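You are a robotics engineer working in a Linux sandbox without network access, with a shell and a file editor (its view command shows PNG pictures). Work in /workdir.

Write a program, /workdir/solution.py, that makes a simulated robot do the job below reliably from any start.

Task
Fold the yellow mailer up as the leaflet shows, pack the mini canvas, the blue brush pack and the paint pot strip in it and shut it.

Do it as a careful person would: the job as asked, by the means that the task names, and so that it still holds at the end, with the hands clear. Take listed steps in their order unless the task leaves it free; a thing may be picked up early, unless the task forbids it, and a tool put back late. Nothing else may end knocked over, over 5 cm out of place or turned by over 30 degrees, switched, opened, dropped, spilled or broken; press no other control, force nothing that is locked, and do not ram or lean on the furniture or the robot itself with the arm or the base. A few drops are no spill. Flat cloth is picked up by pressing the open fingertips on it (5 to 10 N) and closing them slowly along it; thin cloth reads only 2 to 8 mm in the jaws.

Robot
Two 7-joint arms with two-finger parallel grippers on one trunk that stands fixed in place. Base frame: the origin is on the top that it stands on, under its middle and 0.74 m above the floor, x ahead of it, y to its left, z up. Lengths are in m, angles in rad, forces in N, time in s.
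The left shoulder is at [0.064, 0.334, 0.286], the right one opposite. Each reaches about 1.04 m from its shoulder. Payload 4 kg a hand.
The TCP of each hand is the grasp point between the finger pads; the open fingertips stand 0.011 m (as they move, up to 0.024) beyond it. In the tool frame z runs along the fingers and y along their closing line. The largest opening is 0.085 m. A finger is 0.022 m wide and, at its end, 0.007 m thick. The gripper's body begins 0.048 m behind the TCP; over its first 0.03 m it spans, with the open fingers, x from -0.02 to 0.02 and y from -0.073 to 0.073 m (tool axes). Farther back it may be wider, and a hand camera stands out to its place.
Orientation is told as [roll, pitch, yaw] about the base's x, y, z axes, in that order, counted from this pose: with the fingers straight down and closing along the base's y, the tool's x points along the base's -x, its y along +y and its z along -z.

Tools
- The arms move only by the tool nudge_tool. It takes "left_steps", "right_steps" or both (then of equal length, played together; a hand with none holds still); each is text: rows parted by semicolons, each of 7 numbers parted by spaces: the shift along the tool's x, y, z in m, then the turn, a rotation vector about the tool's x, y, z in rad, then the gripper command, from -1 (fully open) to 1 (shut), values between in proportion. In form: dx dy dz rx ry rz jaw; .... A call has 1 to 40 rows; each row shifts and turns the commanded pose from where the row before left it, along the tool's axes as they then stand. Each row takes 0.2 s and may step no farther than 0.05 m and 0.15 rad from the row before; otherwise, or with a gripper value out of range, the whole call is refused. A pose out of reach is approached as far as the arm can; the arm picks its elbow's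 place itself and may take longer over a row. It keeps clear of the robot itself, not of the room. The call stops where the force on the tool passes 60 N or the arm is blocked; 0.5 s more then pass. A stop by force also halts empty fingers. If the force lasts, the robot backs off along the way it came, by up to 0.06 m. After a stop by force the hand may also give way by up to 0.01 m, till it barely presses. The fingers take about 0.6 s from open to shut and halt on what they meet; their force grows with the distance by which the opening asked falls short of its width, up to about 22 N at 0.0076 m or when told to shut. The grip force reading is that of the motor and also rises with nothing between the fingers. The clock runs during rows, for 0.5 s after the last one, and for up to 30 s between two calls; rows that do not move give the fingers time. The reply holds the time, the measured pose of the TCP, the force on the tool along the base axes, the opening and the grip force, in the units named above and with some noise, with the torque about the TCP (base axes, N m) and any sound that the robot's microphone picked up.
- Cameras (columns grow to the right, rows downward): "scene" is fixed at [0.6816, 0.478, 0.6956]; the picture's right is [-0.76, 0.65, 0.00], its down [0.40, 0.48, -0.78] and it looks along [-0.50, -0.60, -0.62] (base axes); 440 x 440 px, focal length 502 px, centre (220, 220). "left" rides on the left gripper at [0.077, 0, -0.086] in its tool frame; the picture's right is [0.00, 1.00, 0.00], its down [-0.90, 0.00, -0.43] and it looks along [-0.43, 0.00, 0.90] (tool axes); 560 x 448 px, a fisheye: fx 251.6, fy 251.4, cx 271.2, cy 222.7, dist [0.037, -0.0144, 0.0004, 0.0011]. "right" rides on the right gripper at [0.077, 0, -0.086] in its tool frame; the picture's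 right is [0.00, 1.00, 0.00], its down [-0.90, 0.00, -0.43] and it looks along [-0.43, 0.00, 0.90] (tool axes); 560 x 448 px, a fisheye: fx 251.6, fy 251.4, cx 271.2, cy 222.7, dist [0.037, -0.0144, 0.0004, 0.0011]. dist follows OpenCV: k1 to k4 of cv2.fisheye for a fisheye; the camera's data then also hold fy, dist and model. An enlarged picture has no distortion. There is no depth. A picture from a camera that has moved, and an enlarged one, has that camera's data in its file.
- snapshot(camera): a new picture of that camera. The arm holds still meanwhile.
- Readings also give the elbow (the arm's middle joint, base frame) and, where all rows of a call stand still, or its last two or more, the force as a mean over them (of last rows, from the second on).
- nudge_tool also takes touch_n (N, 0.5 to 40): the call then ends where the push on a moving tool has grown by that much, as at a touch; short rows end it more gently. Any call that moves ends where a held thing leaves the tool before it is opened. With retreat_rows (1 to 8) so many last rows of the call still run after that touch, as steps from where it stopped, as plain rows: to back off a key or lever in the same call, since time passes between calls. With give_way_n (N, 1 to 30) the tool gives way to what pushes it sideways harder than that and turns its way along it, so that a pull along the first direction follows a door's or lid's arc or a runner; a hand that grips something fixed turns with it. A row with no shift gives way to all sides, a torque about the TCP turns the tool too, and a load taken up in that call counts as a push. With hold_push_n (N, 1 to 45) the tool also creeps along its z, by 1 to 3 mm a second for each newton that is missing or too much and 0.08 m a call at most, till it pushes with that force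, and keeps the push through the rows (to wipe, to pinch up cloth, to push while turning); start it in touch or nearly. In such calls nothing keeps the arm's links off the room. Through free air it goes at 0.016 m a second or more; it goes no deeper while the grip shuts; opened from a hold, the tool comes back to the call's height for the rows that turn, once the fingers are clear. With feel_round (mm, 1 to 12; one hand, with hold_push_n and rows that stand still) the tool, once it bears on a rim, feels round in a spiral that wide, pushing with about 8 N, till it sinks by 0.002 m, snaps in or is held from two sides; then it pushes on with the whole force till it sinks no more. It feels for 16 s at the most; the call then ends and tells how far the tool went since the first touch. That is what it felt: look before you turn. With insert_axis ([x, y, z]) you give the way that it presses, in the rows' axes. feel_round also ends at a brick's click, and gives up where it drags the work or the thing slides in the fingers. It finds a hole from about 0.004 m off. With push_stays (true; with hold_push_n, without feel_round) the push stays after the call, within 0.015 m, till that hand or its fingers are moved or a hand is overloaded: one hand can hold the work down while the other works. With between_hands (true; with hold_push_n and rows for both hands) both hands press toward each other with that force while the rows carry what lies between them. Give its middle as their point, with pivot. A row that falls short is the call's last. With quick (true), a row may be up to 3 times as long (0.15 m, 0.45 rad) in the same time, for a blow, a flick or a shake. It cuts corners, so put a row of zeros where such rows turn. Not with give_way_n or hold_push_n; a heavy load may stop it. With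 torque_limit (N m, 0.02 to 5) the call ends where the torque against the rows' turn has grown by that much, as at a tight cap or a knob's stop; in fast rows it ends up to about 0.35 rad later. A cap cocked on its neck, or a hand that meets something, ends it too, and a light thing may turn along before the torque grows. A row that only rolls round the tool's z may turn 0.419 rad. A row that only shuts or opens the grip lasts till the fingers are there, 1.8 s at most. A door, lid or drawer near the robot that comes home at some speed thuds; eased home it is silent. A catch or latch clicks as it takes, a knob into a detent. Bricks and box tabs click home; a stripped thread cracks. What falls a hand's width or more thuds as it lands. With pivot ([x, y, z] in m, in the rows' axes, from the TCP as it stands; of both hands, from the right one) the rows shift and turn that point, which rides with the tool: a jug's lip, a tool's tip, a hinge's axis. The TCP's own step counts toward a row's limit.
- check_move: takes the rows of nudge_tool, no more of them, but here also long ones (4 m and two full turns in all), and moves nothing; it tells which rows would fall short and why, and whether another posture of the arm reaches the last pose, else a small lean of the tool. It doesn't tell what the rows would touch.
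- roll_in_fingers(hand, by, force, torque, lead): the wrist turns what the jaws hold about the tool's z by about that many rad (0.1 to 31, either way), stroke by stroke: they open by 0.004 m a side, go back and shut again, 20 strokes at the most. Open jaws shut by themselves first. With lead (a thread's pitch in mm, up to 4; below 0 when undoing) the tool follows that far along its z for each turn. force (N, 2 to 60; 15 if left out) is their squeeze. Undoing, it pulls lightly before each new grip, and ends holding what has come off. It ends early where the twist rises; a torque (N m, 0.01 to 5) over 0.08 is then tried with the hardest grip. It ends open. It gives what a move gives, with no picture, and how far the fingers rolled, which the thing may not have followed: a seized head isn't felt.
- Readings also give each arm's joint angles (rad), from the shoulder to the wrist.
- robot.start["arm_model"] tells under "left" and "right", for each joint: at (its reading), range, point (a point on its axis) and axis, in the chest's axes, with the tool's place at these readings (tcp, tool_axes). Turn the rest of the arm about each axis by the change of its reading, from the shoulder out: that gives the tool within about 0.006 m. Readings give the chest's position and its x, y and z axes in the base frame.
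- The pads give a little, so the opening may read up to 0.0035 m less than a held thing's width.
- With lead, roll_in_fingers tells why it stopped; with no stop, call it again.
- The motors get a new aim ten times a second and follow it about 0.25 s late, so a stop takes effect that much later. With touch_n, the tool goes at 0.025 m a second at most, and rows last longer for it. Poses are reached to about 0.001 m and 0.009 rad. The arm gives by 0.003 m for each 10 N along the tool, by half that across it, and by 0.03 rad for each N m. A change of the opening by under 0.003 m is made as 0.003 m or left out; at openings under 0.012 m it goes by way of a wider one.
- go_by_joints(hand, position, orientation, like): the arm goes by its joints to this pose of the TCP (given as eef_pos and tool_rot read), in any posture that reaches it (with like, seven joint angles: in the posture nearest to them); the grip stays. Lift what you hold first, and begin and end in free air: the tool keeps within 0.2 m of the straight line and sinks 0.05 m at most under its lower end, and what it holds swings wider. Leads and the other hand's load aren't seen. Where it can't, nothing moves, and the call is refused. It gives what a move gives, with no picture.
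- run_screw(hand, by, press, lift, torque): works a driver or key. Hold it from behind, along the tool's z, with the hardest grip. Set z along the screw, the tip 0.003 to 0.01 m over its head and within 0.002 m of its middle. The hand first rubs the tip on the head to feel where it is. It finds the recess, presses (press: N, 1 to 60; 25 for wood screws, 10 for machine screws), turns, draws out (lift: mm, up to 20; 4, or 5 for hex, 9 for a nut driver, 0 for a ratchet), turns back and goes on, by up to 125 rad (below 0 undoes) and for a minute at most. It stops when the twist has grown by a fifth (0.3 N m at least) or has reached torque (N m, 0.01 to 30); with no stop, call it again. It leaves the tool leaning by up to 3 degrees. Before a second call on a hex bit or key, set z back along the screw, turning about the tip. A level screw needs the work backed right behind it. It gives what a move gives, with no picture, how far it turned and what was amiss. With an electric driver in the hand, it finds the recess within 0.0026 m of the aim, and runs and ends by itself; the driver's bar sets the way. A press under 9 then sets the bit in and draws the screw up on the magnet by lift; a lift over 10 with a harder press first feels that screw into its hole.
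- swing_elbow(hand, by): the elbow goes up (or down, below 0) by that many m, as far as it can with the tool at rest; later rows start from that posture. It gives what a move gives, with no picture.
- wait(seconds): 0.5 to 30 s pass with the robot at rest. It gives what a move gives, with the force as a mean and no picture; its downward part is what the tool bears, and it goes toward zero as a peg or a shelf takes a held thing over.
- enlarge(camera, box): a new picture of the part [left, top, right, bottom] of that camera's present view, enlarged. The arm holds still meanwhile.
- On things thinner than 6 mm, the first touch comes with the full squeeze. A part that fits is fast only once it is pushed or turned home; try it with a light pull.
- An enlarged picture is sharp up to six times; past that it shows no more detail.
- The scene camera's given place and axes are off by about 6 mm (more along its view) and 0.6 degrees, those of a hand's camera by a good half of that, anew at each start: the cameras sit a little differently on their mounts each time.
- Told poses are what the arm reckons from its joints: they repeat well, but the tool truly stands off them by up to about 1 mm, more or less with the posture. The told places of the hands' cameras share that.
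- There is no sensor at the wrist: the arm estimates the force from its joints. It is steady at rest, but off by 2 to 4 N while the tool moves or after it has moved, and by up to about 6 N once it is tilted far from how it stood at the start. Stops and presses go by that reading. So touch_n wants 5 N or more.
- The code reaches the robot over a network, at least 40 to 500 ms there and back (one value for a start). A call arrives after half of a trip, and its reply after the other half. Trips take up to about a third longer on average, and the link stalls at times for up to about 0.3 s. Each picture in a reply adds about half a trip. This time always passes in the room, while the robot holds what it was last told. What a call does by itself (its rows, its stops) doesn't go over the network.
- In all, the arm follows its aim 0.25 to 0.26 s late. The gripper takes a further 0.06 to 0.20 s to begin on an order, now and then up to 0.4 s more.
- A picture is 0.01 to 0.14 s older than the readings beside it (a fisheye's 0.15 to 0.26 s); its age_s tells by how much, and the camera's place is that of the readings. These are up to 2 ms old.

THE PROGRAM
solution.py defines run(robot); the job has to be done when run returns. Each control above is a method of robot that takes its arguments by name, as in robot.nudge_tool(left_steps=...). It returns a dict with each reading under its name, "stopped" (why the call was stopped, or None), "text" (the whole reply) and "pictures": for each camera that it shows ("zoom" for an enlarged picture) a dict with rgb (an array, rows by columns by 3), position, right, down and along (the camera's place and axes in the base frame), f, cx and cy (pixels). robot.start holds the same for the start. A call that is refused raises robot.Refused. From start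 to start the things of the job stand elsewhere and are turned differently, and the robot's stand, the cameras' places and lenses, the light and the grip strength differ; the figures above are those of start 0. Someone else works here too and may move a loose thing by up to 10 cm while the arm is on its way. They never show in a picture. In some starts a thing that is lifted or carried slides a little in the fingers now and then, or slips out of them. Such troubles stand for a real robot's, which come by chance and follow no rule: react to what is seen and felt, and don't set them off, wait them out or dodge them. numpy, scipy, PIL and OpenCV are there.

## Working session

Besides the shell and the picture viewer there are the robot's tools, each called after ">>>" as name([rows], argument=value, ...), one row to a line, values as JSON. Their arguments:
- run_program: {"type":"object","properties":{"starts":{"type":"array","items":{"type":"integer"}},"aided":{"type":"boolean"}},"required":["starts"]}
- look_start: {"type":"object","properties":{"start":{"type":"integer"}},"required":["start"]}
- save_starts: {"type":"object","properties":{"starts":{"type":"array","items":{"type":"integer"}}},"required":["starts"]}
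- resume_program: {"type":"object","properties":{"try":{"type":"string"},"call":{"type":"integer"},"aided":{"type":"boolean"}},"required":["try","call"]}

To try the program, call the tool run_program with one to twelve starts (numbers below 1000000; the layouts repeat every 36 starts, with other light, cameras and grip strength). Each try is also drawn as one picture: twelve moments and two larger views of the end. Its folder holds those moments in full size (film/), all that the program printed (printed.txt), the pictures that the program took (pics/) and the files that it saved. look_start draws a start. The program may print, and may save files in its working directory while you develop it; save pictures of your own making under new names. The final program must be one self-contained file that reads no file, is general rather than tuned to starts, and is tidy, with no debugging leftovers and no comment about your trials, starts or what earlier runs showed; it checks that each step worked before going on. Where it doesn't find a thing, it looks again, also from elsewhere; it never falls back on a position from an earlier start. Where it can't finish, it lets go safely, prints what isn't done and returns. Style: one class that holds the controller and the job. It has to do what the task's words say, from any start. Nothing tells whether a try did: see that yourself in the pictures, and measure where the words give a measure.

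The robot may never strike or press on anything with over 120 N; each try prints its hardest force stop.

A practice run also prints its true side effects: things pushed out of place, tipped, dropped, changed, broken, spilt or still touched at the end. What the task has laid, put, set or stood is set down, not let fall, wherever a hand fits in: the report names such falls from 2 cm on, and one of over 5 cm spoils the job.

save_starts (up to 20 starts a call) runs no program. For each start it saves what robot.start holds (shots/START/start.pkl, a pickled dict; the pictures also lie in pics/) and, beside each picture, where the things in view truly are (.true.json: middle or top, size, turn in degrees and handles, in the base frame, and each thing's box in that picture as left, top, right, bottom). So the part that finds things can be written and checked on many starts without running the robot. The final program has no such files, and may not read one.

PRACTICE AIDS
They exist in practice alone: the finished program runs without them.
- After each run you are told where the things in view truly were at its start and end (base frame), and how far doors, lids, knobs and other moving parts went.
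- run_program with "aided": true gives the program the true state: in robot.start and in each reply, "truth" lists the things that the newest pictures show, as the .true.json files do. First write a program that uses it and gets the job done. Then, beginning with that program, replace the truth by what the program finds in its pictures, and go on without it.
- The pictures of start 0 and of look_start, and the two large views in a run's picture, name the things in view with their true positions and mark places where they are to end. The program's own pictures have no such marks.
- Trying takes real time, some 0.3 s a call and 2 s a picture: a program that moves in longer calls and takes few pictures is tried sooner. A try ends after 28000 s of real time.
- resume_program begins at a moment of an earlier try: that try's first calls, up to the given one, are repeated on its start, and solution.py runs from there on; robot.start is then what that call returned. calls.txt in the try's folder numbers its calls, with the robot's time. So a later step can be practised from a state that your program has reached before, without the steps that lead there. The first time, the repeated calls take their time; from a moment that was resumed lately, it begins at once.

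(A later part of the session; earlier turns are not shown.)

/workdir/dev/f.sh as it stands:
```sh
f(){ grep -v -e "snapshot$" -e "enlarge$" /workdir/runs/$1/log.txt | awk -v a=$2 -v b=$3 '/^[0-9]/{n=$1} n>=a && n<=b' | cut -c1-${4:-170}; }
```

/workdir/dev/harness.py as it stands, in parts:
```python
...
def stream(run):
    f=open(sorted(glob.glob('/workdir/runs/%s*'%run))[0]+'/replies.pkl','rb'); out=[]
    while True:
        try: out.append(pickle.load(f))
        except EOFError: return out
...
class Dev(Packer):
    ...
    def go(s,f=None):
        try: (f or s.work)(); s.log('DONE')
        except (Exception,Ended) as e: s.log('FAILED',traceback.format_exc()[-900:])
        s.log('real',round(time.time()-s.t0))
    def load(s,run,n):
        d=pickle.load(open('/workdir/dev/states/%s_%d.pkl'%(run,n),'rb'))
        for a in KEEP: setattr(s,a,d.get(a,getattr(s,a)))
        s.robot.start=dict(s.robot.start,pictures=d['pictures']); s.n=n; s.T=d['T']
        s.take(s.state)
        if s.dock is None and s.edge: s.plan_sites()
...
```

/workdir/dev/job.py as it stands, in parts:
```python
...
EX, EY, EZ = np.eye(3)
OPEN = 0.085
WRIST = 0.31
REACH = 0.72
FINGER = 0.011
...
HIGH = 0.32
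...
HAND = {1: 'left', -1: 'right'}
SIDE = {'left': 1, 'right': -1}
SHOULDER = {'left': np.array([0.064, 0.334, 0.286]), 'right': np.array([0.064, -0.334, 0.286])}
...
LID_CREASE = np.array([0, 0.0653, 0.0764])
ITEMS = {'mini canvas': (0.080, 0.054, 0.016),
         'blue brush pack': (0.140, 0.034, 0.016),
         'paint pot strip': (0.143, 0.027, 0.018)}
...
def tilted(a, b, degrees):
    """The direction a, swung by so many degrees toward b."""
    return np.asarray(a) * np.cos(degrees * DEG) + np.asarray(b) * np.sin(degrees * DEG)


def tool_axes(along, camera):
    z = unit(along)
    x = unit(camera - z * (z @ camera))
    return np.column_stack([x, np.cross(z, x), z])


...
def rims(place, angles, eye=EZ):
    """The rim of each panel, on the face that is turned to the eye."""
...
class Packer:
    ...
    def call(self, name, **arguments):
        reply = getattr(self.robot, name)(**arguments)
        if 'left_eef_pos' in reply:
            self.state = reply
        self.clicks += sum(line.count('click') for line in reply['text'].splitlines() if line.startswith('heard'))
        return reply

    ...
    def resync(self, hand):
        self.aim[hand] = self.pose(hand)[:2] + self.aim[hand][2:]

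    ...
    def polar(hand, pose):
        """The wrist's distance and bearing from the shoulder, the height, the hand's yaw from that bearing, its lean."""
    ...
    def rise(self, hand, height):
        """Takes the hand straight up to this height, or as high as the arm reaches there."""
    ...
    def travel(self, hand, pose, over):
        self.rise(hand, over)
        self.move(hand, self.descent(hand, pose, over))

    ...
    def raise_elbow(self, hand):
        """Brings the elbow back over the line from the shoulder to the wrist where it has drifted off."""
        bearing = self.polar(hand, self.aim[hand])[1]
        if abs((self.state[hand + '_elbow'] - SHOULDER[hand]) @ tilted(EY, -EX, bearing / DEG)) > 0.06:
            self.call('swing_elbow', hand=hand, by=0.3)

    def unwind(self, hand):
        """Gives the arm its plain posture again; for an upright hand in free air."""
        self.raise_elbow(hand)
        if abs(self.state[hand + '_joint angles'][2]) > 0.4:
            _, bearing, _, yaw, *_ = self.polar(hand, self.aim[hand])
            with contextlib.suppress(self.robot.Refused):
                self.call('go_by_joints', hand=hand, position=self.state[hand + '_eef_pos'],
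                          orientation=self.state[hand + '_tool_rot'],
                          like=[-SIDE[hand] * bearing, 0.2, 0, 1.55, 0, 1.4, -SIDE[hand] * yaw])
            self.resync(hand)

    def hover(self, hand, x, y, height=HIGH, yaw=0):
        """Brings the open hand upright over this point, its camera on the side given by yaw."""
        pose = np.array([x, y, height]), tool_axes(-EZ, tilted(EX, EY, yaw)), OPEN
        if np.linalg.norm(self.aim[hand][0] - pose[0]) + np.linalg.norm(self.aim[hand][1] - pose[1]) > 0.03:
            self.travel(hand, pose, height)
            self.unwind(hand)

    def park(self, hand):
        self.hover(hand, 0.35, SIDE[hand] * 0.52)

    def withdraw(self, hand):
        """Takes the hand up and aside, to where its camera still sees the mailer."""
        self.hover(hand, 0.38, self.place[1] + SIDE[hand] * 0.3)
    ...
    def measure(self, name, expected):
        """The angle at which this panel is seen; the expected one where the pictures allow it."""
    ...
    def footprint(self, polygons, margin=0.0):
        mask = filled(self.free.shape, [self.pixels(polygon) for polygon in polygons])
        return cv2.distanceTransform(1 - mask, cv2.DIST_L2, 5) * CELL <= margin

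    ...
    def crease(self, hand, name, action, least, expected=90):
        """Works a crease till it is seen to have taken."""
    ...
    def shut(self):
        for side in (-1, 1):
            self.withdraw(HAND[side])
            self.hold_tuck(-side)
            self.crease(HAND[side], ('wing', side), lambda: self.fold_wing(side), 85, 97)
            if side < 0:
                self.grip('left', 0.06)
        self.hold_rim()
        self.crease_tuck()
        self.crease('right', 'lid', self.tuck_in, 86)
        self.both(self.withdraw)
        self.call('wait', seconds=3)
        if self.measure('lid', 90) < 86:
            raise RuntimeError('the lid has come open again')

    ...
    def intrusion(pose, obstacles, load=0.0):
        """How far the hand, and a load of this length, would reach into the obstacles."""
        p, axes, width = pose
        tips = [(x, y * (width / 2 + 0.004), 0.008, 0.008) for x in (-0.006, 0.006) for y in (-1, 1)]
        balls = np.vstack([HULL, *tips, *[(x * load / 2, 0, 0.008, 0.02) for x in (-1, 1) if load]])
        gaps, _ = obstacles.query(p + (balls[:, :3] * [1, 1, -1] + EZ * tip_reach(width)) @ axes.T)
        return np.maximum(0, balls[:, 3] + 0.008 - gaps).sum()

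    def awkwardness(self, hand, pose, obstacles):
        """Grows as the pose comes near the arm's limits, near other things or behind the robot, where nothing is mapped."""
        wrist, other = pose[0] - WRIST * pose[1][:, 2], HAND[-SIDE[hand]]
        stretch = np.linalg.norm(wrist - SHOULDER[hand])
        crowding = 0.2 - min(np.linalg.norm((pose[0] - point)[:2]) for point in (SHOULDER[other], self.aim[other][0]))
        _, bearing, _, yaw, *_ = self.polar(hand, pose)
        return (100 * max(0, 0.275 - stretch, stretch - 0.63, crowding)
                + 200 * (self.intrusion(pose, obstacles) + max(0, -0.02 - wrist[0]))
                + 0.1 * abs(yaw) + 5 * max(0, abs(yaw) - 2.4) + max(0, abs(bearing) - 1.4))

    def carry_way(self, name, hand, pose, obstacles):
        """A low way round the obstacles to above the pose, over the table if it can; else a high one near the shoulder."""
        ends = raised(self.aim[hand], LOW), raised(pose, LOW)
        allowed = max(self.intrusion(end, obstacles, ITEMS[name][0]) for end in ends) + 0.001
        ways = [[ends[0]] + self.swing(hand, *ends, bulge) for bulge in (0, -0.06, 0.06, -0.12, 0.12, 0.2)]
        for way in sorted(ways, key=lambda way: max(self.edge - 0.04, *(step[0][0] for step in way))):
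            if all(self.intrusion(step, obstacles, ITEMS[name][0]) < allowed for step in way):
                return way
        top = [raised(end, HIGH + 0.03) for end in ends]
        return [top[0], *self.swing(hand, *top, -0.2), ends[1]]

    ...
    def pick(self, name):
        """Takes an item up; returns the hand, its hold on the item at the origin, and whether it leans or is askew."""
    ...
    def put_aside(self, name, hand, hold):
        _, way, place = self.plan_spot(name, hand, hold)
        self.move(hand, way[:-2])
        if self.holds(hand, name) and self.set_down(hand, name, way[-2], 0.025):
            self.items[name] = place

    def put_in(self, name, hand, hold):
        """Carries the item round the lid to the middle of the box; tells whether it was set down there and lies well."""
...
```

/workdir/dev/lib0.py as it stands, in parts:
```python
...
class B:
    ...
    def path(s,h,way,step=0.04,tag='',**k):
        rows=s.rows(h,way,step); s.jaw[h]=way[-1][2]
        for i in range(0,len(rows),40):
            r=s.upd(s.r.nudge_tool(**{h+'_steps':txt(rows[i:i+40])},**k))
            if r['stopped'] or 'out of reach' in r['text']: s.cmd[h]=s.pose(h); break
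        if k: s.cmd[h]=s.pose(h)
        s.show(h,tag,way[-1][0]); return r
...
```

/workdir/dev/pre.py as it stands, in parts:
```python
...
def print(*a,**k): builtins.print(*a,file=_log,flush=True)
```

```bash
cd /workdir; cat > /tmp/a.py <<'E'
import sys; sys.path.insert(0,'/workdir/dev')
from harness import *
st=stream('066_start173')
for i,e in enumerate(st):
    nm,r=e[:2]
    if i<50 or 'left_eef_pos' not in r: continue
    h='right'
    ax=Rotation.from_euler('xyz', r[h+'_tool_rot']).as_matrix() @ np.diag([-1., 1, -1])
    p=np.array(r[h+'_eef_pos'])
    print(i+306,nm[:6],p,'z',ax[:,2].round(2),'wrist',(p-0.31*ax[:,2]-SHOULDER[h]).round(2),'elbow',np.round(r[h+'_elbow']-SHOULDER[h],2),r[h+'_joint angles'])
print(st[-1][1]['text'][-700:])
print([ (j['range']) for j in st[0][1].get('arm_model',stream('065_start173')[0][1]['arm_model'])['right']['joints']])
E
python /tmp/a.py; cat dev/kin.py
```

```text
357 nudge_ [ 0.3024 -0.2383  0.32  ] z [ 0. -0. -1.] wrist [0.24 0.1  0.34] elbow [-0.05  0.    0.42] [-0.065, -0.11, -0.367, 1.911, -0.04, 1.332, -0.295]
358 nudge_ [ 0.3507 -0.5205  0.3197] z [ 0.  0. -1.] wrist [ 0.29 -0.19  0.34] elbow [ 0.03 -0.02  0.42] [-0.494, 0.099, 0.101, 1.714, -0.01, 1.33, 0.593]
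360 nudge_ [ 0.1656 -0.5638  0.1202] z [-0.4  -0.15 -0.9 ] wrist [ 0.23 -0.18  0.11] elbow [ 0.13 -0.07  0.39] [-0.501, 0.368, 0.241, 2.299, 0.449, 0.749, -2.424]
362 nudge_ [ 0.1656 -0.563   0.0513] z [-0.4  -0.16 -0.9 ] wrist [ 0.22 -0.18  0.05] elbow [ 0.2  -0.1   0.35] [-0.463, 0.583, 0.297, 2.368, 0.522, 0.469, -2.531]
363 nudge_ [ 0.1658 -0.5637  0.0292] z [-0.4  -0.16 -0.9 ] wrist [ 0.22 -0.18  0.02] elbow [ 0.23 -0.12  0.33] [-0.461, 0.66, 0.304, 2.374, 0.56, 0.391, -2.587]
364 nudge_ [ 0.1658 -0.5636  0.0291] z [-0.4  -0.16 -0.9 ] wrist [ 0.22 -0.18  0.02] elbow [ 0.23 -0.12  0.33] [-0.459, 0.66, 0.304, 2.374, 0.56, 0.391, -2.587]
365 nudge_ [ 0.1662 -0.5632  0.0494] z [-0.39 -0.16 -0.91] wrist [ 0.22 -0.18  0.04] elbow [ 0.2  -0.11  0.35] [-0.471, 0.588, 0.286, 2.367, 0.534, 0.466, -2.546]
367 nudge_ [ 0.2737 -0.6781  0.0711] z [ 0.3  -0.3  -0.91] wrist [ 0.12 -0.25  0.07] elbow [ 0.13 -0.16  0.37] [-0.857, 0.513, 0.363, 2.391, 1.122, -0.36, -0.812]
368 nudge_ [ 0.2742 -0.6777  0.0411] z [ 0.3  -0.3  -0.91] wrist [ 0.12 -0.25  0.04] elbow [ 0.16 -0.18  0.34] [-0.808, 0.63, 0.436, 2.407, 0.969, -0.48, -0.667]
369 nudge_ [ 0.2742 -0.678   0.0292] z [ 0.3  -0.3  -0.91] wrist [ 0.12 -0.25  0.02] elbow [ 0.18 -0.19  0.33] [-0.798, 0.677, 0.454, 2.412, 0.916, -0.529, -0.62]
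370 nudge_ [ 0.2741 -0.678   0.0291] z [ 0.3  -0.3  -0.91] wrist [ 0.12 -0.25  0.02] elbow [ 0.18 -0.19  0.33] [-0.798, 0.677, 0.456, 2.412, 0.916, -0.529, -0.62]
371 nudge_ [ 0.2741 -0.6773  0.1502] z [ 0.3  -0.3  -0.91] wrist [ 0.12 -0.25  0.14] elbow [ 0.07 -0.08  0.4 ] [-0.773, 0.269, 0.431, 2.307, 2.124, -0.321, -1.819]
372 nudge_ [ 0.2746 -0.6785  0.3199] z [ 0.3 -0.3 -0.9] wrist [ 0.12 -0.25  0.31] elbow [-0.03  0.01  0.42] [-0.393, -0.065, 0.702, 1.965, 3.016, -0.812, -2.758]
373 nudge_ [ 0.2992 -0.6432  0.3192] z [ 0.22 -0.2  -0.95] wrist [ 0.17 -0.25  0.33] elbow [-0.01 -0.    0.42] [-0.337, -0.012, 0.635, 1.878, 3.072, -0.979, -2.681]
, 1.709, 0.007, 1.333, 0.572]
left_elbow: [0.091, 0.36, 0.7038]
right_eef_pos: [0.2992, -0.6432, 0.3192]
right_tool_rot: [0.065, 0.297, 2.609]
right_contact_force: [-1.3, 0.3, -1.0]
right_wrist_torque: [0.01, -0.3, -0.03]
right_gripper_width: 0.0851
right_grip_force: 0.1
right_joint angles: [-0.337, -0.012, 0.635, 1.878, 3.072, -0.979, -2.681]
right_elbow: [0.056, -0.336, 0.7069]
right hand out of reach, approached as far as the arm can: row 3 (row 3: joint 5 at its end (1 is at the shoulder); short by 0.02 m and 0.122 rad)
right joints allow a turn about the tool's z of: [0.349, -5.585]
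chest position: [-0.0001, 0.0001, 0.2858]
chest axes: [[1.0, 0.0, 0.0], [0.0, 1.0, 0.0], [0.0, 0.0, 1.0]]
import numpy as np
def rot(axis,a):
    x,y,z=axis; c,s=np.cos(a),np.sin(a); t=1-c
    return np.array([[c+x*x*t,x*y*t-z*s,x*z*t+y*s],[x*y*t+z*s,c+y*y*t,y*z*t-x*s],[x*z*t-y*s,y*z*t+x*s,c+z*z*t]])
def logr(R):
    v=0.5*np.array([R[2,1]-R[1,2],R[0,2]-R[2,0],R[1,0]-R[0,1]]); s=np.linalg.norm(v); c=(np.trace(R)-1)/2
    if s<1e-6 and c<0:
        a=(R+np.eye(3))/2; k=np.argmax(np.diag(a)); return np.pi*a[k]/np.sqrt(a[k,k])
    return v*(np.arctan2(s,c)/s if s>1e-9 else 1)
class Arm:
    def __init__(s,m,chest):
        s.at=np.array(m['at']); s.lim=np.array(m['range']); s.pt=np.array(m['point'])+chest
        s.ax=np.array(m['axis']); s.ax/=np.linalg.norm(s.ax,axis=1)[:,None]
        s.tcp=np.array(m['tcp'])+chest; u,_,v=np.linalg.svd(np.array(m['tool_axes']).T); s.R=u@v
    def fk(s,q):
        R=np.eye(3); t=np.zeros(3); P=[];A=[]
        for i in range(7):
            P.append(R@s.pt[i]+t); A.append(R@s.ax[i])
            Q=rot(s.ax[i],q[i]-s.at[i]); t=t+R@(s.pt[i]-Q@s.pt[i]); R=R@Q
        return R@s.tcp+t,R@s.R,np.array(P),np.array(A)
    def ik(s,p,R,q,it=40,center=0.0):
        q=np.array(q,float); mid=s.lim.mean(1); half=(s.lim[:,1]-s.lim[:,0])/2
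        for k in range(it):
            pp,RR,P,A=s.fk(q)
            e=np.r_[p-pp,0.3*logr(R@RR.T)]
            J=np.vstack([np.cross(A,pp-P).T,0.3*A.T])
            Ji=J.T@np.linalg.inv(J@J.T+1e-5*np.eye(6))
            dq=Ji@e
            if center and k<it-8:
                g=-((q-mid)/half)**7/half
                dq+=center*(g-Ji@(J@g))
            elif np.linalg.norm(e)<2e-5: break
            q=np.clip(q+dq*min(1,0.4/(np.abs(dq).max()+1e-9)),s.lim[:,0],s.lim[:,1])
        return q,np.linalg.norm(e)
    def margin(s,q): return np.minimum(q-s.lim[:,0],s.lim[:,1]-q).min()Traceback (most recent call last):
  File "/tmp/a.py", line 12, in <module>
    print([ (j['range']) for j in st[0][1].get('arm_model',stream('065_start173')[0][1]['arm_model'])['right']['joints']])
                                  ~~~~~~~~~~~~~~~~~~~~~~~~~~~~~~~~~~~~~~~~~~~~~~~~~~~~~~~~~~~~~~~~~~~~~~~~~~~~^^^^^^^^^^
KeyError: 'joints'
```

```bash
cd /workdir; tail -3 runs/066_start173/calls.txt | cut -c1-150; python - <<'E'
s=open('dev/job.py').read()
old=s[s.index('    def awkwardness'):s.index('    def carry_way')]
new='''    def awkwardness(self, hand, pose, obstacles):
        """Grows as the pose comes near the arm's limits, near other things or behind the robot, where nothing is mapped."""
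        wrist, other = pose[0] - WRIST * pose[1][:, 2], HAND[-SIDE[hand]]
        stretch = np.linalg.norm(wrist - SHOULDER[hand])
        bent_back = ((wrist - SHOULDER[hand]) @ pose[1][:, 2] - (stretch ** 2 + FOREARM ** 2 - UPPER_ARM ** 2) / 2 / FOREARM) / stretch
        crowding = 0.2 - min(np.linalg.norm((pose[0] - point)[:2]) for point in (SHOULDER[other], self.aim[other][0]))
        _, bearing, _, yaw, *_ = self.polar(hand, pose)
        return (100 * max(0, 0.275 - stretch, stretch - 0.63, crowding) + 15 * max(0, bent_back + 0.05)
                + 200 * (self.intrusion(pose, obstacles) + max(0, -0.02 - wrist[0]))
                + 0.1 * abs(yaw) + 5 * max(0, abs(yaw) - 2.4) + max(0, abs(bearing) - 1.4))

'''
s=s.replace(old,new)
s=s.replace("WRIST = 0.31\n","UPPER_ARM = 0.42\nFOREARM = 0.315\nWRIST = 0.31\n")
old=s[s.index('    def unwind'):s.index('    def park')]
new='''    def unwind(self, hand):
        """Gives the arm its plain posture again where the upper arm is twisted or the wrist flipped; for free air."""
        self.raise_elbow(hand)
        joints = self.state[hand + '_joint angles']
        if abs(joints[2]) > 0.4 or joints[5] < 0:
            _, bearing, _, yaw, *_ = self.polar(hand, self.aim[hand])
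            with contextlib.suppress(self.robot.Refused):
                self.call('go_by_joints', hand=hand, position=self.state[hand + '_eef_pos'],
                          orientation=self.state[hand + '_tool_rot'],
                          like=[-SIDE[hand] * bearing, 0.2, 0, 1.55, 0, 1.4, -SIDE[hand] * yaw])
            self.resync(hand)

    def hover(self, hand, x, y, height=HIGH, yaw=0):
        """Brings the open hand upright over this point, its camera on the side given by yaw."""
        pose = np.array([x, y, height]), tool_axes(-EZ, tilted(EX, EY, yaw)), OPEN
        if np.linalg.norm(self.aim[hand][0] - pose[0]) + np.linalg.norm(self.aim[hand][1] - pose[1]) > 0.03:
            self.rise(hand, height)
            if self.state[hand + '_joint angles'][5] < 0:
                self.unwind(hand)
            self.travel(hand, pose, height)
            self.unwind(hand)

'''
s=s.replace(old,new)
open('dev/job.py','w').write(s)
E
cat > solution.py <<'E'
import sys; sys.path.insert(0,'/workdir/dev')
from harness import *
def run(robot):
    s=Dev(robot); s.load('065_start173',306)
    def f():
        s.stack=0.019; s.zone=s.footprint(rims(s.place, s.angles), 0.12)
        s.items.pop('mini canvas'); s.items['blue brush pack']=np.array([0.28,-0.685,5.4978])
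        for name in list(ITEMS)[1:]:
            for _ in range(8):
                hand, hold, awry = s.pick(name)
                if awry: s.put_aside(name, hand, hold)
                elif s.put_in(name, hand, hold): break
            del s.items[name]; s.stack += ITEMS[name][2]
    s.go(f)
E
```

```text
371 677.8 s nudge_tool
372 679.5 s nudge_tool
373 681.5 s nudge_tool
```

>>> resume_program(try="066_start173", call=372, aided=true)

```text
start 173: the program ran to its end; ended at 818 s after 79 calls; force stops 0; side effects: none; picture: runs/067_start173/film.png
truly, at the start (base frame, m): yellow mailer middle [0.283, -0.069, 0.002], turned 115.0 degrees; mini canvas middle [0.016, 0.223, 0.008], turned 10.0 degrees; yellow mailer inside top [0.28, -0.071, 0.003], turned 115.0 degrees; blue brush pack middle [0.155, -0.568, 0.008], turned -159.0 degrees; paint pot strip middle [0.172, 0.319, 0.009], turned 88.0 degrees; yellow mailer left inner wall middle [0.378, -0.27, 0.002], turned to 0.0 degrees (shut 90.0, open 0.0); yellow mailer right front ear middle [0.319, 0.09, 0.002], turned to -0.0 degrees (shut 90.0, open 0.0); yellow mailer left wall top middle [0.361, -0.234, 0.002], turned to 0.0 degrees (shut 90.0, open 0.0); yellow mailer front wall middle [0.375, -0.026, 0.002], turned to 0.0 degrees (shut 90.0, open 0.0); yellow mailer left outer wall middle [0.344, -0.197, 0.002], turned to -0.0 degrees (shut 90.0, open 0.0); yellow mailer left front ear middle [0.429, -0.143, 0.002], turned to -0.0 degrees (shut 90.0, open 0.0); yellow mailer right outer wall middle [0.223, 0.058, 0.002], turned to -0.0 degrees (shut 90.0, open 0.0); yellow mailer left back ear middle [0.248, -0.229, 0.002], turned to 0.0 degrees (shut 90.0, open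 0.0); yellow mailer right wall top middle [0.205, 0.095, 0.002], turned to 0.0 degrees (shut 90.0, open 0.0); yellow mailer right inner wall middle [0.188, 0.131, 0.002], turned to 0.0 degrees (shut 90.0, open 0.0); yellow mailer left lid wing middle [0.152, -0.264, 0.002], turned to 0.0 degrees (shut 90.0, open 0.0)
truly, at the end (base frame, m): yellow mailer middle [0.297, -0.24, 0.002], turned 90.0 degrees; mini canvas middle [0.299, -0.238, 0.011], turned 180.0 degrees; yellow mailer inside top [0.293, -0.24, 0.003], turned 90.0 degrees; blue brush pack middle [0.3, -0.24, 0.027], turned 90.0 degrees; paint pot strip middle [0.298, -0.237, 0.044], turned -90.0 degrees; yellow mailer lid middle [0.231, -0.24, 0.139], turned to -1.2 degrees (shut 90.0, open 0.0); yellow mailer tuck flap middle [0.228, -0.24, 0.235], turned to -0.0 degrees (shut 90.0, open 0.0); yellow mailer left wall top middle [0.297, -0.34, 0.076], turned to 92.7 degrees (shut 90.0, open 0.0); yellow mailer left lid wing middle [0.231, -0.36, 0.139], turned to 0.2 degrees (shut 90.0, open 0.0); yellow mailer front wall middle [0.361, -0.24, 0.039], turned to 89.9 degrees (shut 90.0, open 0.0); yellow mailer back wall middle [0.233, -0.24, 0.039], turned to 89.4 degrees (shut 90.0, open 0.0); yellow mailer right wall top middle [0.297, -0.14, 0.076], turned to 91.7 degrees (shut 90.0, open 0.0); yellow mailer left inner wall middle [0.297, -0.336, 0.039], turned to 86.8 degrees (shut 90.0, open 0.0); yellow mailer left outer wall middle [0.297, -0.343, 0.039], turned to 89.6 degrees (shut 90.0, open 0.0); yellow mailer right lid wing middle [0.231, -0.12, 0.139], turned to 0.2 degrees (shut 90.0, open 0.0); yellow mailer right inner wall middle [0.297, -0.143, 0.039], turned to 87.8 degrees (shut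 90.0, open 0.0)
truly, parts that move: yellow mailer left inner wall turns from 90 (shut) to 0 (open) degrees: 0 at the start, 0 to 86.8 on the way, 86.8 at the end; yellow mailer right front ear turns from 90 (shut) to 0 (open) degrees: -0 at the start, -0 to -0 on the way, -0 at the end; yellow mailer left wall top turns from 90 (shut) to 0 (open) degrees: 0 at the start, 0 to 92.7 on the way, 92.7 at the end; yellow mailer front wall turns from 90 (shut) to 0 (open) degrees: 0 at the start, 0 to 89.9 on the way, 89.9 at the end; yellow mailer left outer wall turns from 90 (shut) to 0 (open) degrees: -0 at the start, -0 to 89.6 on the way, 89.6 at the end; yellow mailer left front ear turns from 90 (shut) to 0 (open) degrees: -0 at the start, -0 to 89.6 on the way, 89.6 at the end; yellow mailer right outer wall turns from 90 (shut) to 0 (open) degrees: -0 at the start, -0 to 89.6 on the way, 89.6 at the end; yellow mailer left back ear turns from 90 (shut) to 0 (open) degrees: 0 at the start, 0 to 89.6 on the way, 89.6 at the end
```

```bash
cd /workdir; . dev/f.sh; f 067_start173 300 330 200; tail -5 runs/067_start173/log.txt | cut -c1-200
```

```text
307 680 reaches<choose check_move ['right hand would fall short: row 17, 18 (row 17: joint 5, 7 at its end (1 is at the shoulder); short by 0.077 m and 0.07 rad; another posture of the arm reaches the
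308 680 reaches<choose check_move ['right hand would fall short: row 18, 19 (row 18: joint 5, 7 at its end (1 is at the shoulder); short by 0.12 m and 0.105 rad; another posture of the arm reaches the
309 680 reaches<choose check_move ['every row is in reach']
CHOSE right [ 0.28  -0.685  0.026] ((0, 0, -20),) n 51 top 0.32
310 683 pick<f R tip[-445 22 104] e[1 1 -1] F[1 1 -1] w74.4
FIND blue brush pack 1.39 [ 282. -688.  314.] [-0. -2. -0.]
312 685 pick<f R tip[-447 20 32] e[1 1 -1] F[1 1 -2] w74.8 bw=89
313 687 pick<f R tip[-447 20 10] e[1 1 -1] F[1 1 -1] w74.4
314 689 grip<pick R tip[-447 20 3] e[1 2 0] F[1 1 -1] w34.1 brush[280 -686 8 -64 0]
315 690 pick<f R tip[-448 20 22] e[1 1 -1] F[0 1 -2] w34.1 brush[280 -686 28 -64 0]
316 690 reaches<choose check_move ['every row is in reach']
CHOSE right [ 0.3   -0.625  0.32 ] (array([ 0.3   , -0.625 ,  5.4978]),) n 7 top 0.32
317 694 put_aside<f R tip[-384 2 46] e[1 1 0] F[0 0 -2] w34.1 fw=90 brush[298 -623 52 -44 0]
318 695 set_down<put_aside R tip[-384 2 14] e[1 1 -1] F[1 1 -2] w34.1 brush[298 -623 19 -44 0]
319 697 set_down<put_aside R tip[-384 1 3] e[1 1 6] F[1 2 -1] w33.7 STOP stopped in row 5 (right hand): the force on the tool changed by as much as was asked; the commanded pose now l brush[298 -623 8
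320 698 grip<set_down R tip[-384 1 7] e[0 0 0] F[1 1 -1] w59.6
321 699 rise<set_down R tip[-384 1 131] e[0 0 0] F[1 1 -2] w59.6
322 701 rise<hover R tip[-384 1 301] e[0 0 1] F[2 2 -3] w59.6
323 702 raise_elbow<unwind swing_elbow right [0.1 0.4 1.5 1.6 2.7 -1.5 -2.5] -> [-0.1 0.2 1. 1.6 2.9 -1.4 -2.8] ['right hand out of reach, approached as far as the arm can: row 1']
324 715 unwind<hover go_by_joints right [-0.1 0.2 1. 1.6 2.9 -1.4 -2.8] -> [-0.9 0.2 0. 1.6 0. 1.3 0.1]
325 718 hover<park R tip[-280 -49 309] e[0 0 0] F[0 1 -2] w85.0
326 718 reaches<choose check_move ['every row is in reach']
CHOSE right [ 0.3   -0.625  0.026] ((0, 0, 0),) n 12 top 0.32
327 721 pick<f R tip[-385 0 102] e[0 0 0] F[1 1 -2] w64.5
FIND blue brush pack 1.44 [ 298. -625.  316.] [ 0. -2. -0.]
FIND blue brush pack 0.93 [ 300. -626.  316.] [ 2. -3. -0.]
329 723 pick<f R tip[-386 2 31] e[0 -1 0] F[1 0 -1] w64.5
330 725 pick<f R tip[-386 2 8] e[0 0 0] F[1 1 -1] w64.5
384 818 rise<set_down R tip[-16 -2 126] e[0 0 0] F[1 0 -3] w34.8 box(297, -240, 90, 0)
385 818 look_in_box<put_in snapshot
FIND paint pot strip 1.15 [ 299. -237.  270.] [1. 0. 0.]
DONE
real 143
```

```bash
cd /workdir; python - <<'E'
s=open('dev/job.py').read()
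s=s.replace("self.crease('right', 'lid', self.tuck_in, 86)","self.crease('right', 'lid', self.tuck_in, 82)")
s=s.replace("if self.measure('lid', 90) < 86:","if self.measure('lid', 90) < 82:")
open('dev/job.py','w').write(s)
E
mkdir -p dev/v68; cp dev/job.py dev/v68/job.py; cp dev/wrapper.py solution.py; df -h /workdir | tail -1; cat dev/s.sh
```

```text
/dev/vda        252G  8.0G   74G  10% /
#!/bin/bash
# s.sh run-prefix : summary (only notable lines)
for d in /workdir/runs/$1*; do echo "== $d"; python3 - $d/log.txt ${2:-40} <<'P'
import sys,re
out=[];last=''
for l in open(sys.argv[1]):
    l=l.rstrip()
    m=re.match(r'(\d+) (\d+) ',l)
    if m: last=m.group(1)
    if l.startswith('FIT'):
        v=re.search(r'\[(.*?)\]',l); e=[abs(float(x)) for x in v.group(1).split()]
        big=[x for x in re.findall(r'(\w+) (-?\d+)/(-?\d+)',l) if abs(int(x[1])-int(x[2]))>9]
        if (max(e[:2])>2.8 or e[2]>1.2 or big) and max(e)<80: out.append(last+' '+l)
    elif l.startswith('MEAS'):
        m=re.search(r' (-?\d+) true (\S+)',l)
        if m.group(2)!='None' and (abs(float(m.group(1))-float(m.group(2)))>6 or float(m.group(1))<25): out.append(last+' '+l)
    elif l.startswith('FIND'):
        m=re.search(r'(\d\.\d\d) \[.*?\] \[(.*?)\]',l)
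        if m and float(m.group(1))>0.97 and max(abs(float(x)) for x in m.group(2).split())>9: out.append(last+' '+l)
    elif re.match(r'CHOSE|PRINT|DONE|real|\w*Error|harness\.|robot\.|\w*Refused',l): out.append(last+' '+re.sub(r'3\.14\d+|array|np.float64','',l))
    elif 'STOP' in l and 'set_down' not in l and not ('rise' in l and 'left the tool' in l) or ('out of reach' in l and 'swing_elbow' not in l) or 'thud' in l: out.append(l)
print('\n'.join(x[:170] for x in out[-int(sys.argv[2]):]))
P
done
```

>>> run_program(starts=[184,185,187,188,190,191,192,193,194,195,196,204], aided=true)

```text
start 184: the program ran to its end; ended at 936 s after 510 calls; force stops 0; side effects: none; picture: runs/068_start184/film.png
truly, at the start (base frame, m): yellow mailer middle [0.157, 0.109, 0.002], turned -95.0 degrees; mini canvas middle [0.431, -0.129, 0.008], turned -9.0 degrees; yellow mailer inside top [0.161, 0.108, 0.003], turned -95.0 degrees; blue brush pack middle [0.212, 0.65, 0.008], turned -137.0 degrees; paint pot strip middle [0.07, -0.23, 0.009], turned 178.0 degrees; leaflet middle [0.5, 0.615, 0.133], turned -93.0 degrees; yellow mailer lid middle [0.358, 0.092, 0.002], turned to -0.0 degrees (shut 90.0, open 0.0); yellow mailer right lid wing middle [0.348, -0.028, 0.002], turned to 0.0 degrees (shut 90.0, open 0.0); yellow mailer tuck flap middle [0.453, 0.084, 0.002], turned to -0.0 degrees (shut 90.0, open 0.0); yellow mailer back wall middle [0.258, 0.1, 0.002], turned to -0.0 degrees (shut 90.0, open 0.0); yellow mailer right back ear middle [0.246, -0.028, 0.002], turned to 0.0 degrees (shut 90.0, open 0.0); yellow mailer left lid wing middle [0.368, 0.212, 0.002], turned to 0.0 degrees (shut 90.0, open 0.0); yellow mailer left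 back ear middle [0.267, 0.229, 0.002], turned to 0.0 degrees (shut 90.0, open 0.0); yellow mailer right outer wall middle [0.145, -0.032, 0.002], turned to -0.0 degrees (shut 90.0, open 0.0); yellow mailer right wall top middle [0.142, -0.072, 0.002], turned to 0.0 degrees (shut 90.0, open 0.0); yellow mailer right inner wall middle [0.138, -0.113, 0.002], turned to 0.0 degrees (shut 90.0, open 0.0)
truly, at the end (base frame, m): yellow mailer right wall top middle [0.297, -0.139, 0.077], turned to 90.6 degrees (shut 90.0, open 0.0); yellow mailer left wall top middle [0.296, -0.34, 0.077], turned to 89.5 degrees (shut 90.0, open 0.0); leaflet middle [0.463, -0.77, 0.133], turned -90.0 degrees; yellow mailer right outer wall middle [0.297, -0.136, 0.039], turned to 89.6 degrees (shut 90.0, open 0.0); yellow mailer left outer wall middle [0.296, -0.343, 0.039], turned to 89.6 degrees (shut 90.0, open 0.0); yellow mailer right lid wing middle [0.296, -0.151, 0.046], turned to 97.3 degrees (shut 90.0, open 0.0); yellow mailer right inner wall middle [0.297, -0.143, 0.039], turned to 88.9 degrees (shut 90.0, open 0.0); yellow mailer left lid wing middle [0.295, -0.328, 0.046], turned to 97.0 degrees (shut 90.0, open 0.0); yellow mailer left inner wall middle [0.296, -0.336, 0.04], turned to 89.9 degrees (shut 90.0, open 0.0); yellow mailer lid middle [0.297, -0.239, 0.074], turned to 91.2 degrees (shut 90.0, open 0.0); yellow mailer front wall middle [0.361, -0.24, 0.039], turned to 89.4 degrees (shut 90.0, open 0.0); canvas ledge middle [0.144, -0.685, 0.011], turned 180.0 degrees; yellow mailer back wall middle [0.233, -0.239, 0.039], turned to 90.9 degrees (shut 90.0, open 0.0); easel head rail middle [0.144, -0.76, 0.007], turned 0.0 degrees
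truly, parts that move: yellow mailer lid turns from 90 (shut) to 0 (open) degrees: -0 at the start, -53.8 to 91.2 on the way, 91.2 at the end; yellow mailer right lid wing turns from 90 (shut) to 0 (open) degrees: 0 at the start, 0 to 169.6 on the way, 97.3 at the end; yellow mailer tuck flap turns from 90 (shut) to 0 (open) degrees: -0 at the start, -0 to 112.7 on the way, 88.5 at the end; yellow mailer back wall turns from 90 (shut) to 0 (open) degrees: -0 at the start, -0.1 to 91 on the way, 90.9 at the end; yellow mailer right back ear turns from 90 (shut) to 0 (open) degrees: 0 at the start, 0 to 163.6 on the way, 89.6 at the end; yellow mailer left lid wing turns from 90 (shut) to 0 (open) degrees: 0 at the start, 0 to 169 on the way, 97 at the end; yellow mailer left back ear turns from 90 (shut) to 0 (open) degrees: 0 at the start, 0 to 165.3 on the way, 89.6 at the end; yellow mailer right outer wall turns from 90 (shut) to 0 (open) degrees: -0 at the start, -0 to 90.6 on the way, 89.6 at the end

start 185: the program ran to its end; ended at 1115 s after 575 calls; force stops 0; side effects: none; picture: runs/068_start185/film.png
truly, at the start (base frame, m): yellow mailer middle [0.192, 0.169, 0.002], turned -92.0 degrees; mini canvas middle [0.23, -0.153, 0.008], turned -129.0 degrees; yellow mailer inside top [0.196, 0.169, 0.003], turned -92.0 degrees; blue brush pack middle [0.221, 0.527, 0.008], turned 21.0 degrees; paint pot strip middle [0.042, -0.153, 0.009], turned -147.0 degrees; leaflet middle [0.474, 0.593, 0.133], turned -101.0 degrees; yellow mailer right lid wing middle [0.389, 0.041, 0.002], turned to 0.0 degrees (shut 90.0, open 0.0); yellow mailer right back ear middle [0.287, 0.036, 0.002], turned to 0.0 degrees (shut 90.0, open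 0.0); yellow mailer lid middle [0.393, 0.161, 0.002], turned to -0.0 degrees (shut 90.0, open 0.0); yellow mailer back wall middle [0.294, 0.165, 0.002], turned to -0.0 degrees (shut 90.0, open 0.0); yellow mailer tuck flap middle [0.489, 0.158, 0.002], turned to -0.0 degrees (shut 90.0, open 0.0); yellow mailer right outer wall middle [0.187, 0.028, 0.002], turned to -0.0 degrees (shut 90.0, open 0.0); yellow mailer right wall top middle [0.185, -0.013, 0.002], turned to 0.0 degrees (shut 90.0, open 0.0); yellow mailer left lid wing middle [0.398, 0.281, 0.002], turned to 0.0 degrees (shut 90.0, open 0.0); yellow mailer right inner wall middle [0.184, -0.053, 0.002], turned to 0.0 degrees (shut 90.0, open 0.0); yellow mailer left back ear middle [0.297, 0.294, 0.002], turned to 0.0 degrees (shut 90.0, open 0.0)
truly, at the end (base frame, m): yellow mailer middle [0.294, -0.238, 0.002], turned 90.0 degrees; yellow mailer right wall top middle [0.295, -0.138, 0.077], turned to 87.2 degrees (shut 90.0, open 0.0); yellow mailer left wall top middle [0.294, -0.339, 0.077], turned to 89.1 degrees (shut 90.0, open 0.0); leaflet middle [0.463, -0.77, 0.133], turned -90.0 degrees; yellow mailer right outer wall middle [0.295, -0.135, 0.039], turned to 89.6 degrees (shut 90.0, open 0.0); yellow mailer left outer wall middle [0.294, -0.342, 0.039], turned to 89.6 degrees (shut 90.0, open 0.0); yellow mailer right inner wall middle [0.295, -0.142, 0.04], turned to 92.3 degrees (shut 90.0, open 0.0); yellow mailer right lid wing middle [0.293, -0.15, 0.046], turned to 97.5 degrees (shut 90.0, open 0.0); yellow mailer left inner wall middle [0.294, -0.335, 0.04], turned to 90.4 degrees (shut 90.0, open 0.0); yellow mailer left lid wing middle [0.293, -0.326, 0.046], turned to 98.8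 degrees (shut 90.0, open 0.0); yellow mailer lid middle [0.294, -0.238, 0.074], turned to 91.5 degrees (shut 90.0, open 0.0); yellow mailer front wall middle [0.359, -0.239, 0.039], turned to 89.7 degrees (shut 90.0, open 0.0); yellow mailer tuck flap middle [0.356, -0.239, 0.038], turned to 88.2 degrees (shut 90.0, open 0.0); canvas ledge middle [0.144, -0.685, 0.011], turned 180.0 degrees; yellow mailer back wall middle [0.231, -0.238, 0.039], turned to 90.6 degrees (shut 90.0, open 0.0); easel head rail middle [0.144, -0.76, 0.007], turned 0.0 degrees
truly, parts that move: yellow mailer right lid wing turns from 90 (shut) to 0 (open) degrees: 0 at the start, 0 to 169.6 on the way, 97.5 at the end; yellow mailer right back ear turns from 90 (shut) to 0 (open) degrees: 0 at the start, 0 to 165.2 on the way, 89.6 at the end; yellow mailer lid turns from 90 (shut) to 0 (open) degrees: -0 at the start, -54.5 to 91.5 on the way, 91.5 at the end; yellow mailer back wall turns from 90 (shut) to 0 (open) degrees: -0 at the start, -0.6 to 90.6 on the way, 90.6 at the end; yellow mailer tuck flap turns from 90 (shut) to 0 (open) degrees: -0 at the start, -0.2 to 111.5 on the way, 88.2 at the end; yellow mailer right outer wall turns from 90 (shut) to 0 (open) degrees: -0 at the start, -0 to 90.4 on the way, 89.6 at the end; yellow mailer right wall top turns from 90 (shut) to 0 (open) degrees: 0 at the start, 0 to 88.9 on the way, 87.2 at the end; yellow mailer left lid wing turns from 90 (shut) to 0 (open) degrees: 0 at the start, 0 to 172 on the way, 98.8 at the end

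start 187: the program ran to its end; ended at 943 s after 463 calls; force stops 0; side effects: none; picture: runs/068_start187/film.png
truly, at the start (base frame, m): yellow mailer middle [0.265, -0.14, 0.002], turned 92.0 degrees; mini canvas middle [0.324, 0.194, 0.008], turned -138.0 degrees; yellow mailer inside top [0.261, -0.14, 0.003], turned 92.0 degrees; blue brush pack middle [0.186, -0.63, 0.008], turned 108.0 degrees; paint pot strip middle [0.041, 0.128, 0.009], turned -30.0 degrees; yellow mailer front wall middle [0.367, -0.137, 0.002], turned to 0.0 degrees (shut 90.0, open 0.0); yellow mailer right front ear middle [0.362, -0.009, 0.002], turned to -0.0 degrees (shut 90.0, open 0.0); yellow mailer left inner wall middle [0.272, -0.362, 0.002], turned to 0.0 degrees (shut 90.0, open 0.0); yellow mailer left front ear middle [0.369, -0.266, 0.002], turned to -0.0 degrees (shut 90.0, open 0.0); yellow mailer right outer wall middle [0.261, 0.001, 0.002], turned to -0.0 degrees (shut 90.0, open 0.0); yellow mailer left wall top middle [0.271, -0.322, 0.002], turned to 0.0 degrees (shut 90.0, open 0.0); yellow mailer right wall top middle [0.26, 0.041, 0.002], turned to 0.0 degrees (shut 90.0, open 0.0); yellow mailer right inner wall middle [0.259, 0.082, 0.002], turned to 0.0 degrees (shut 90.0, open 0.0)
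truly, at the end (base frame, m): yellow mailer middle [0.296, -0.241, 0.002], turned 90.0 degrees; yellow mailer right wall top middle [0.296, -0.141, 0.076], turned to 91.1 degrees (shut 90.0, open 0.0); yellow mailer left wall top middle [0.296, -0.341, 0.076], turned to 92.6 degrees (shut 90.0, open 0.0); yellow mailer right outer wall middle [0.296, -0.137, 0.039], turned to 89.7 degrees (shut 90.0, open 0.0); yellow mailer left outer wall middle [0.296, -0.344, 0.039], turned to 89.7 degrees (shut 90.0, open 0.0); yellow mailer left lid wing middle [0.295, -0.329, 0.046], turned to 97.0 degrees (shut 90.0, open 0.0); yellow mailer right lid wing middle [0.295, -0.153, 0.046], turned to 98.2 degrees (shut 90.0, open 0.0); yellow mailer right inner wall middle [0.296, -0.144, 0.039], turned to 88.4 degrees (shut 90.0, open 0.0); yellow mailer left inner wall middle [0.296, -0.337, 0.039], turned to 86.8 degrees (shut 90.0, open 0.0); yellow mailer lid middle [0.296, -0.241, 0.074], turned to 91.1 degrees (shut 90.0, open 0.0); yellow mailer front wall middle [0.36, -0.241, 0.039], turned to 89.3 degrees (shut 90.0, open 0.0); yellow mailer tuck flap middle [0.357, -0.241, 0.038], turned to 88.5 degrees (shut 90.0, open 0.0); yellow mailer back wall middle [0.232, -0.241, 0.039], turned to 91.0 degrees (shut 90.0, open 0.0)
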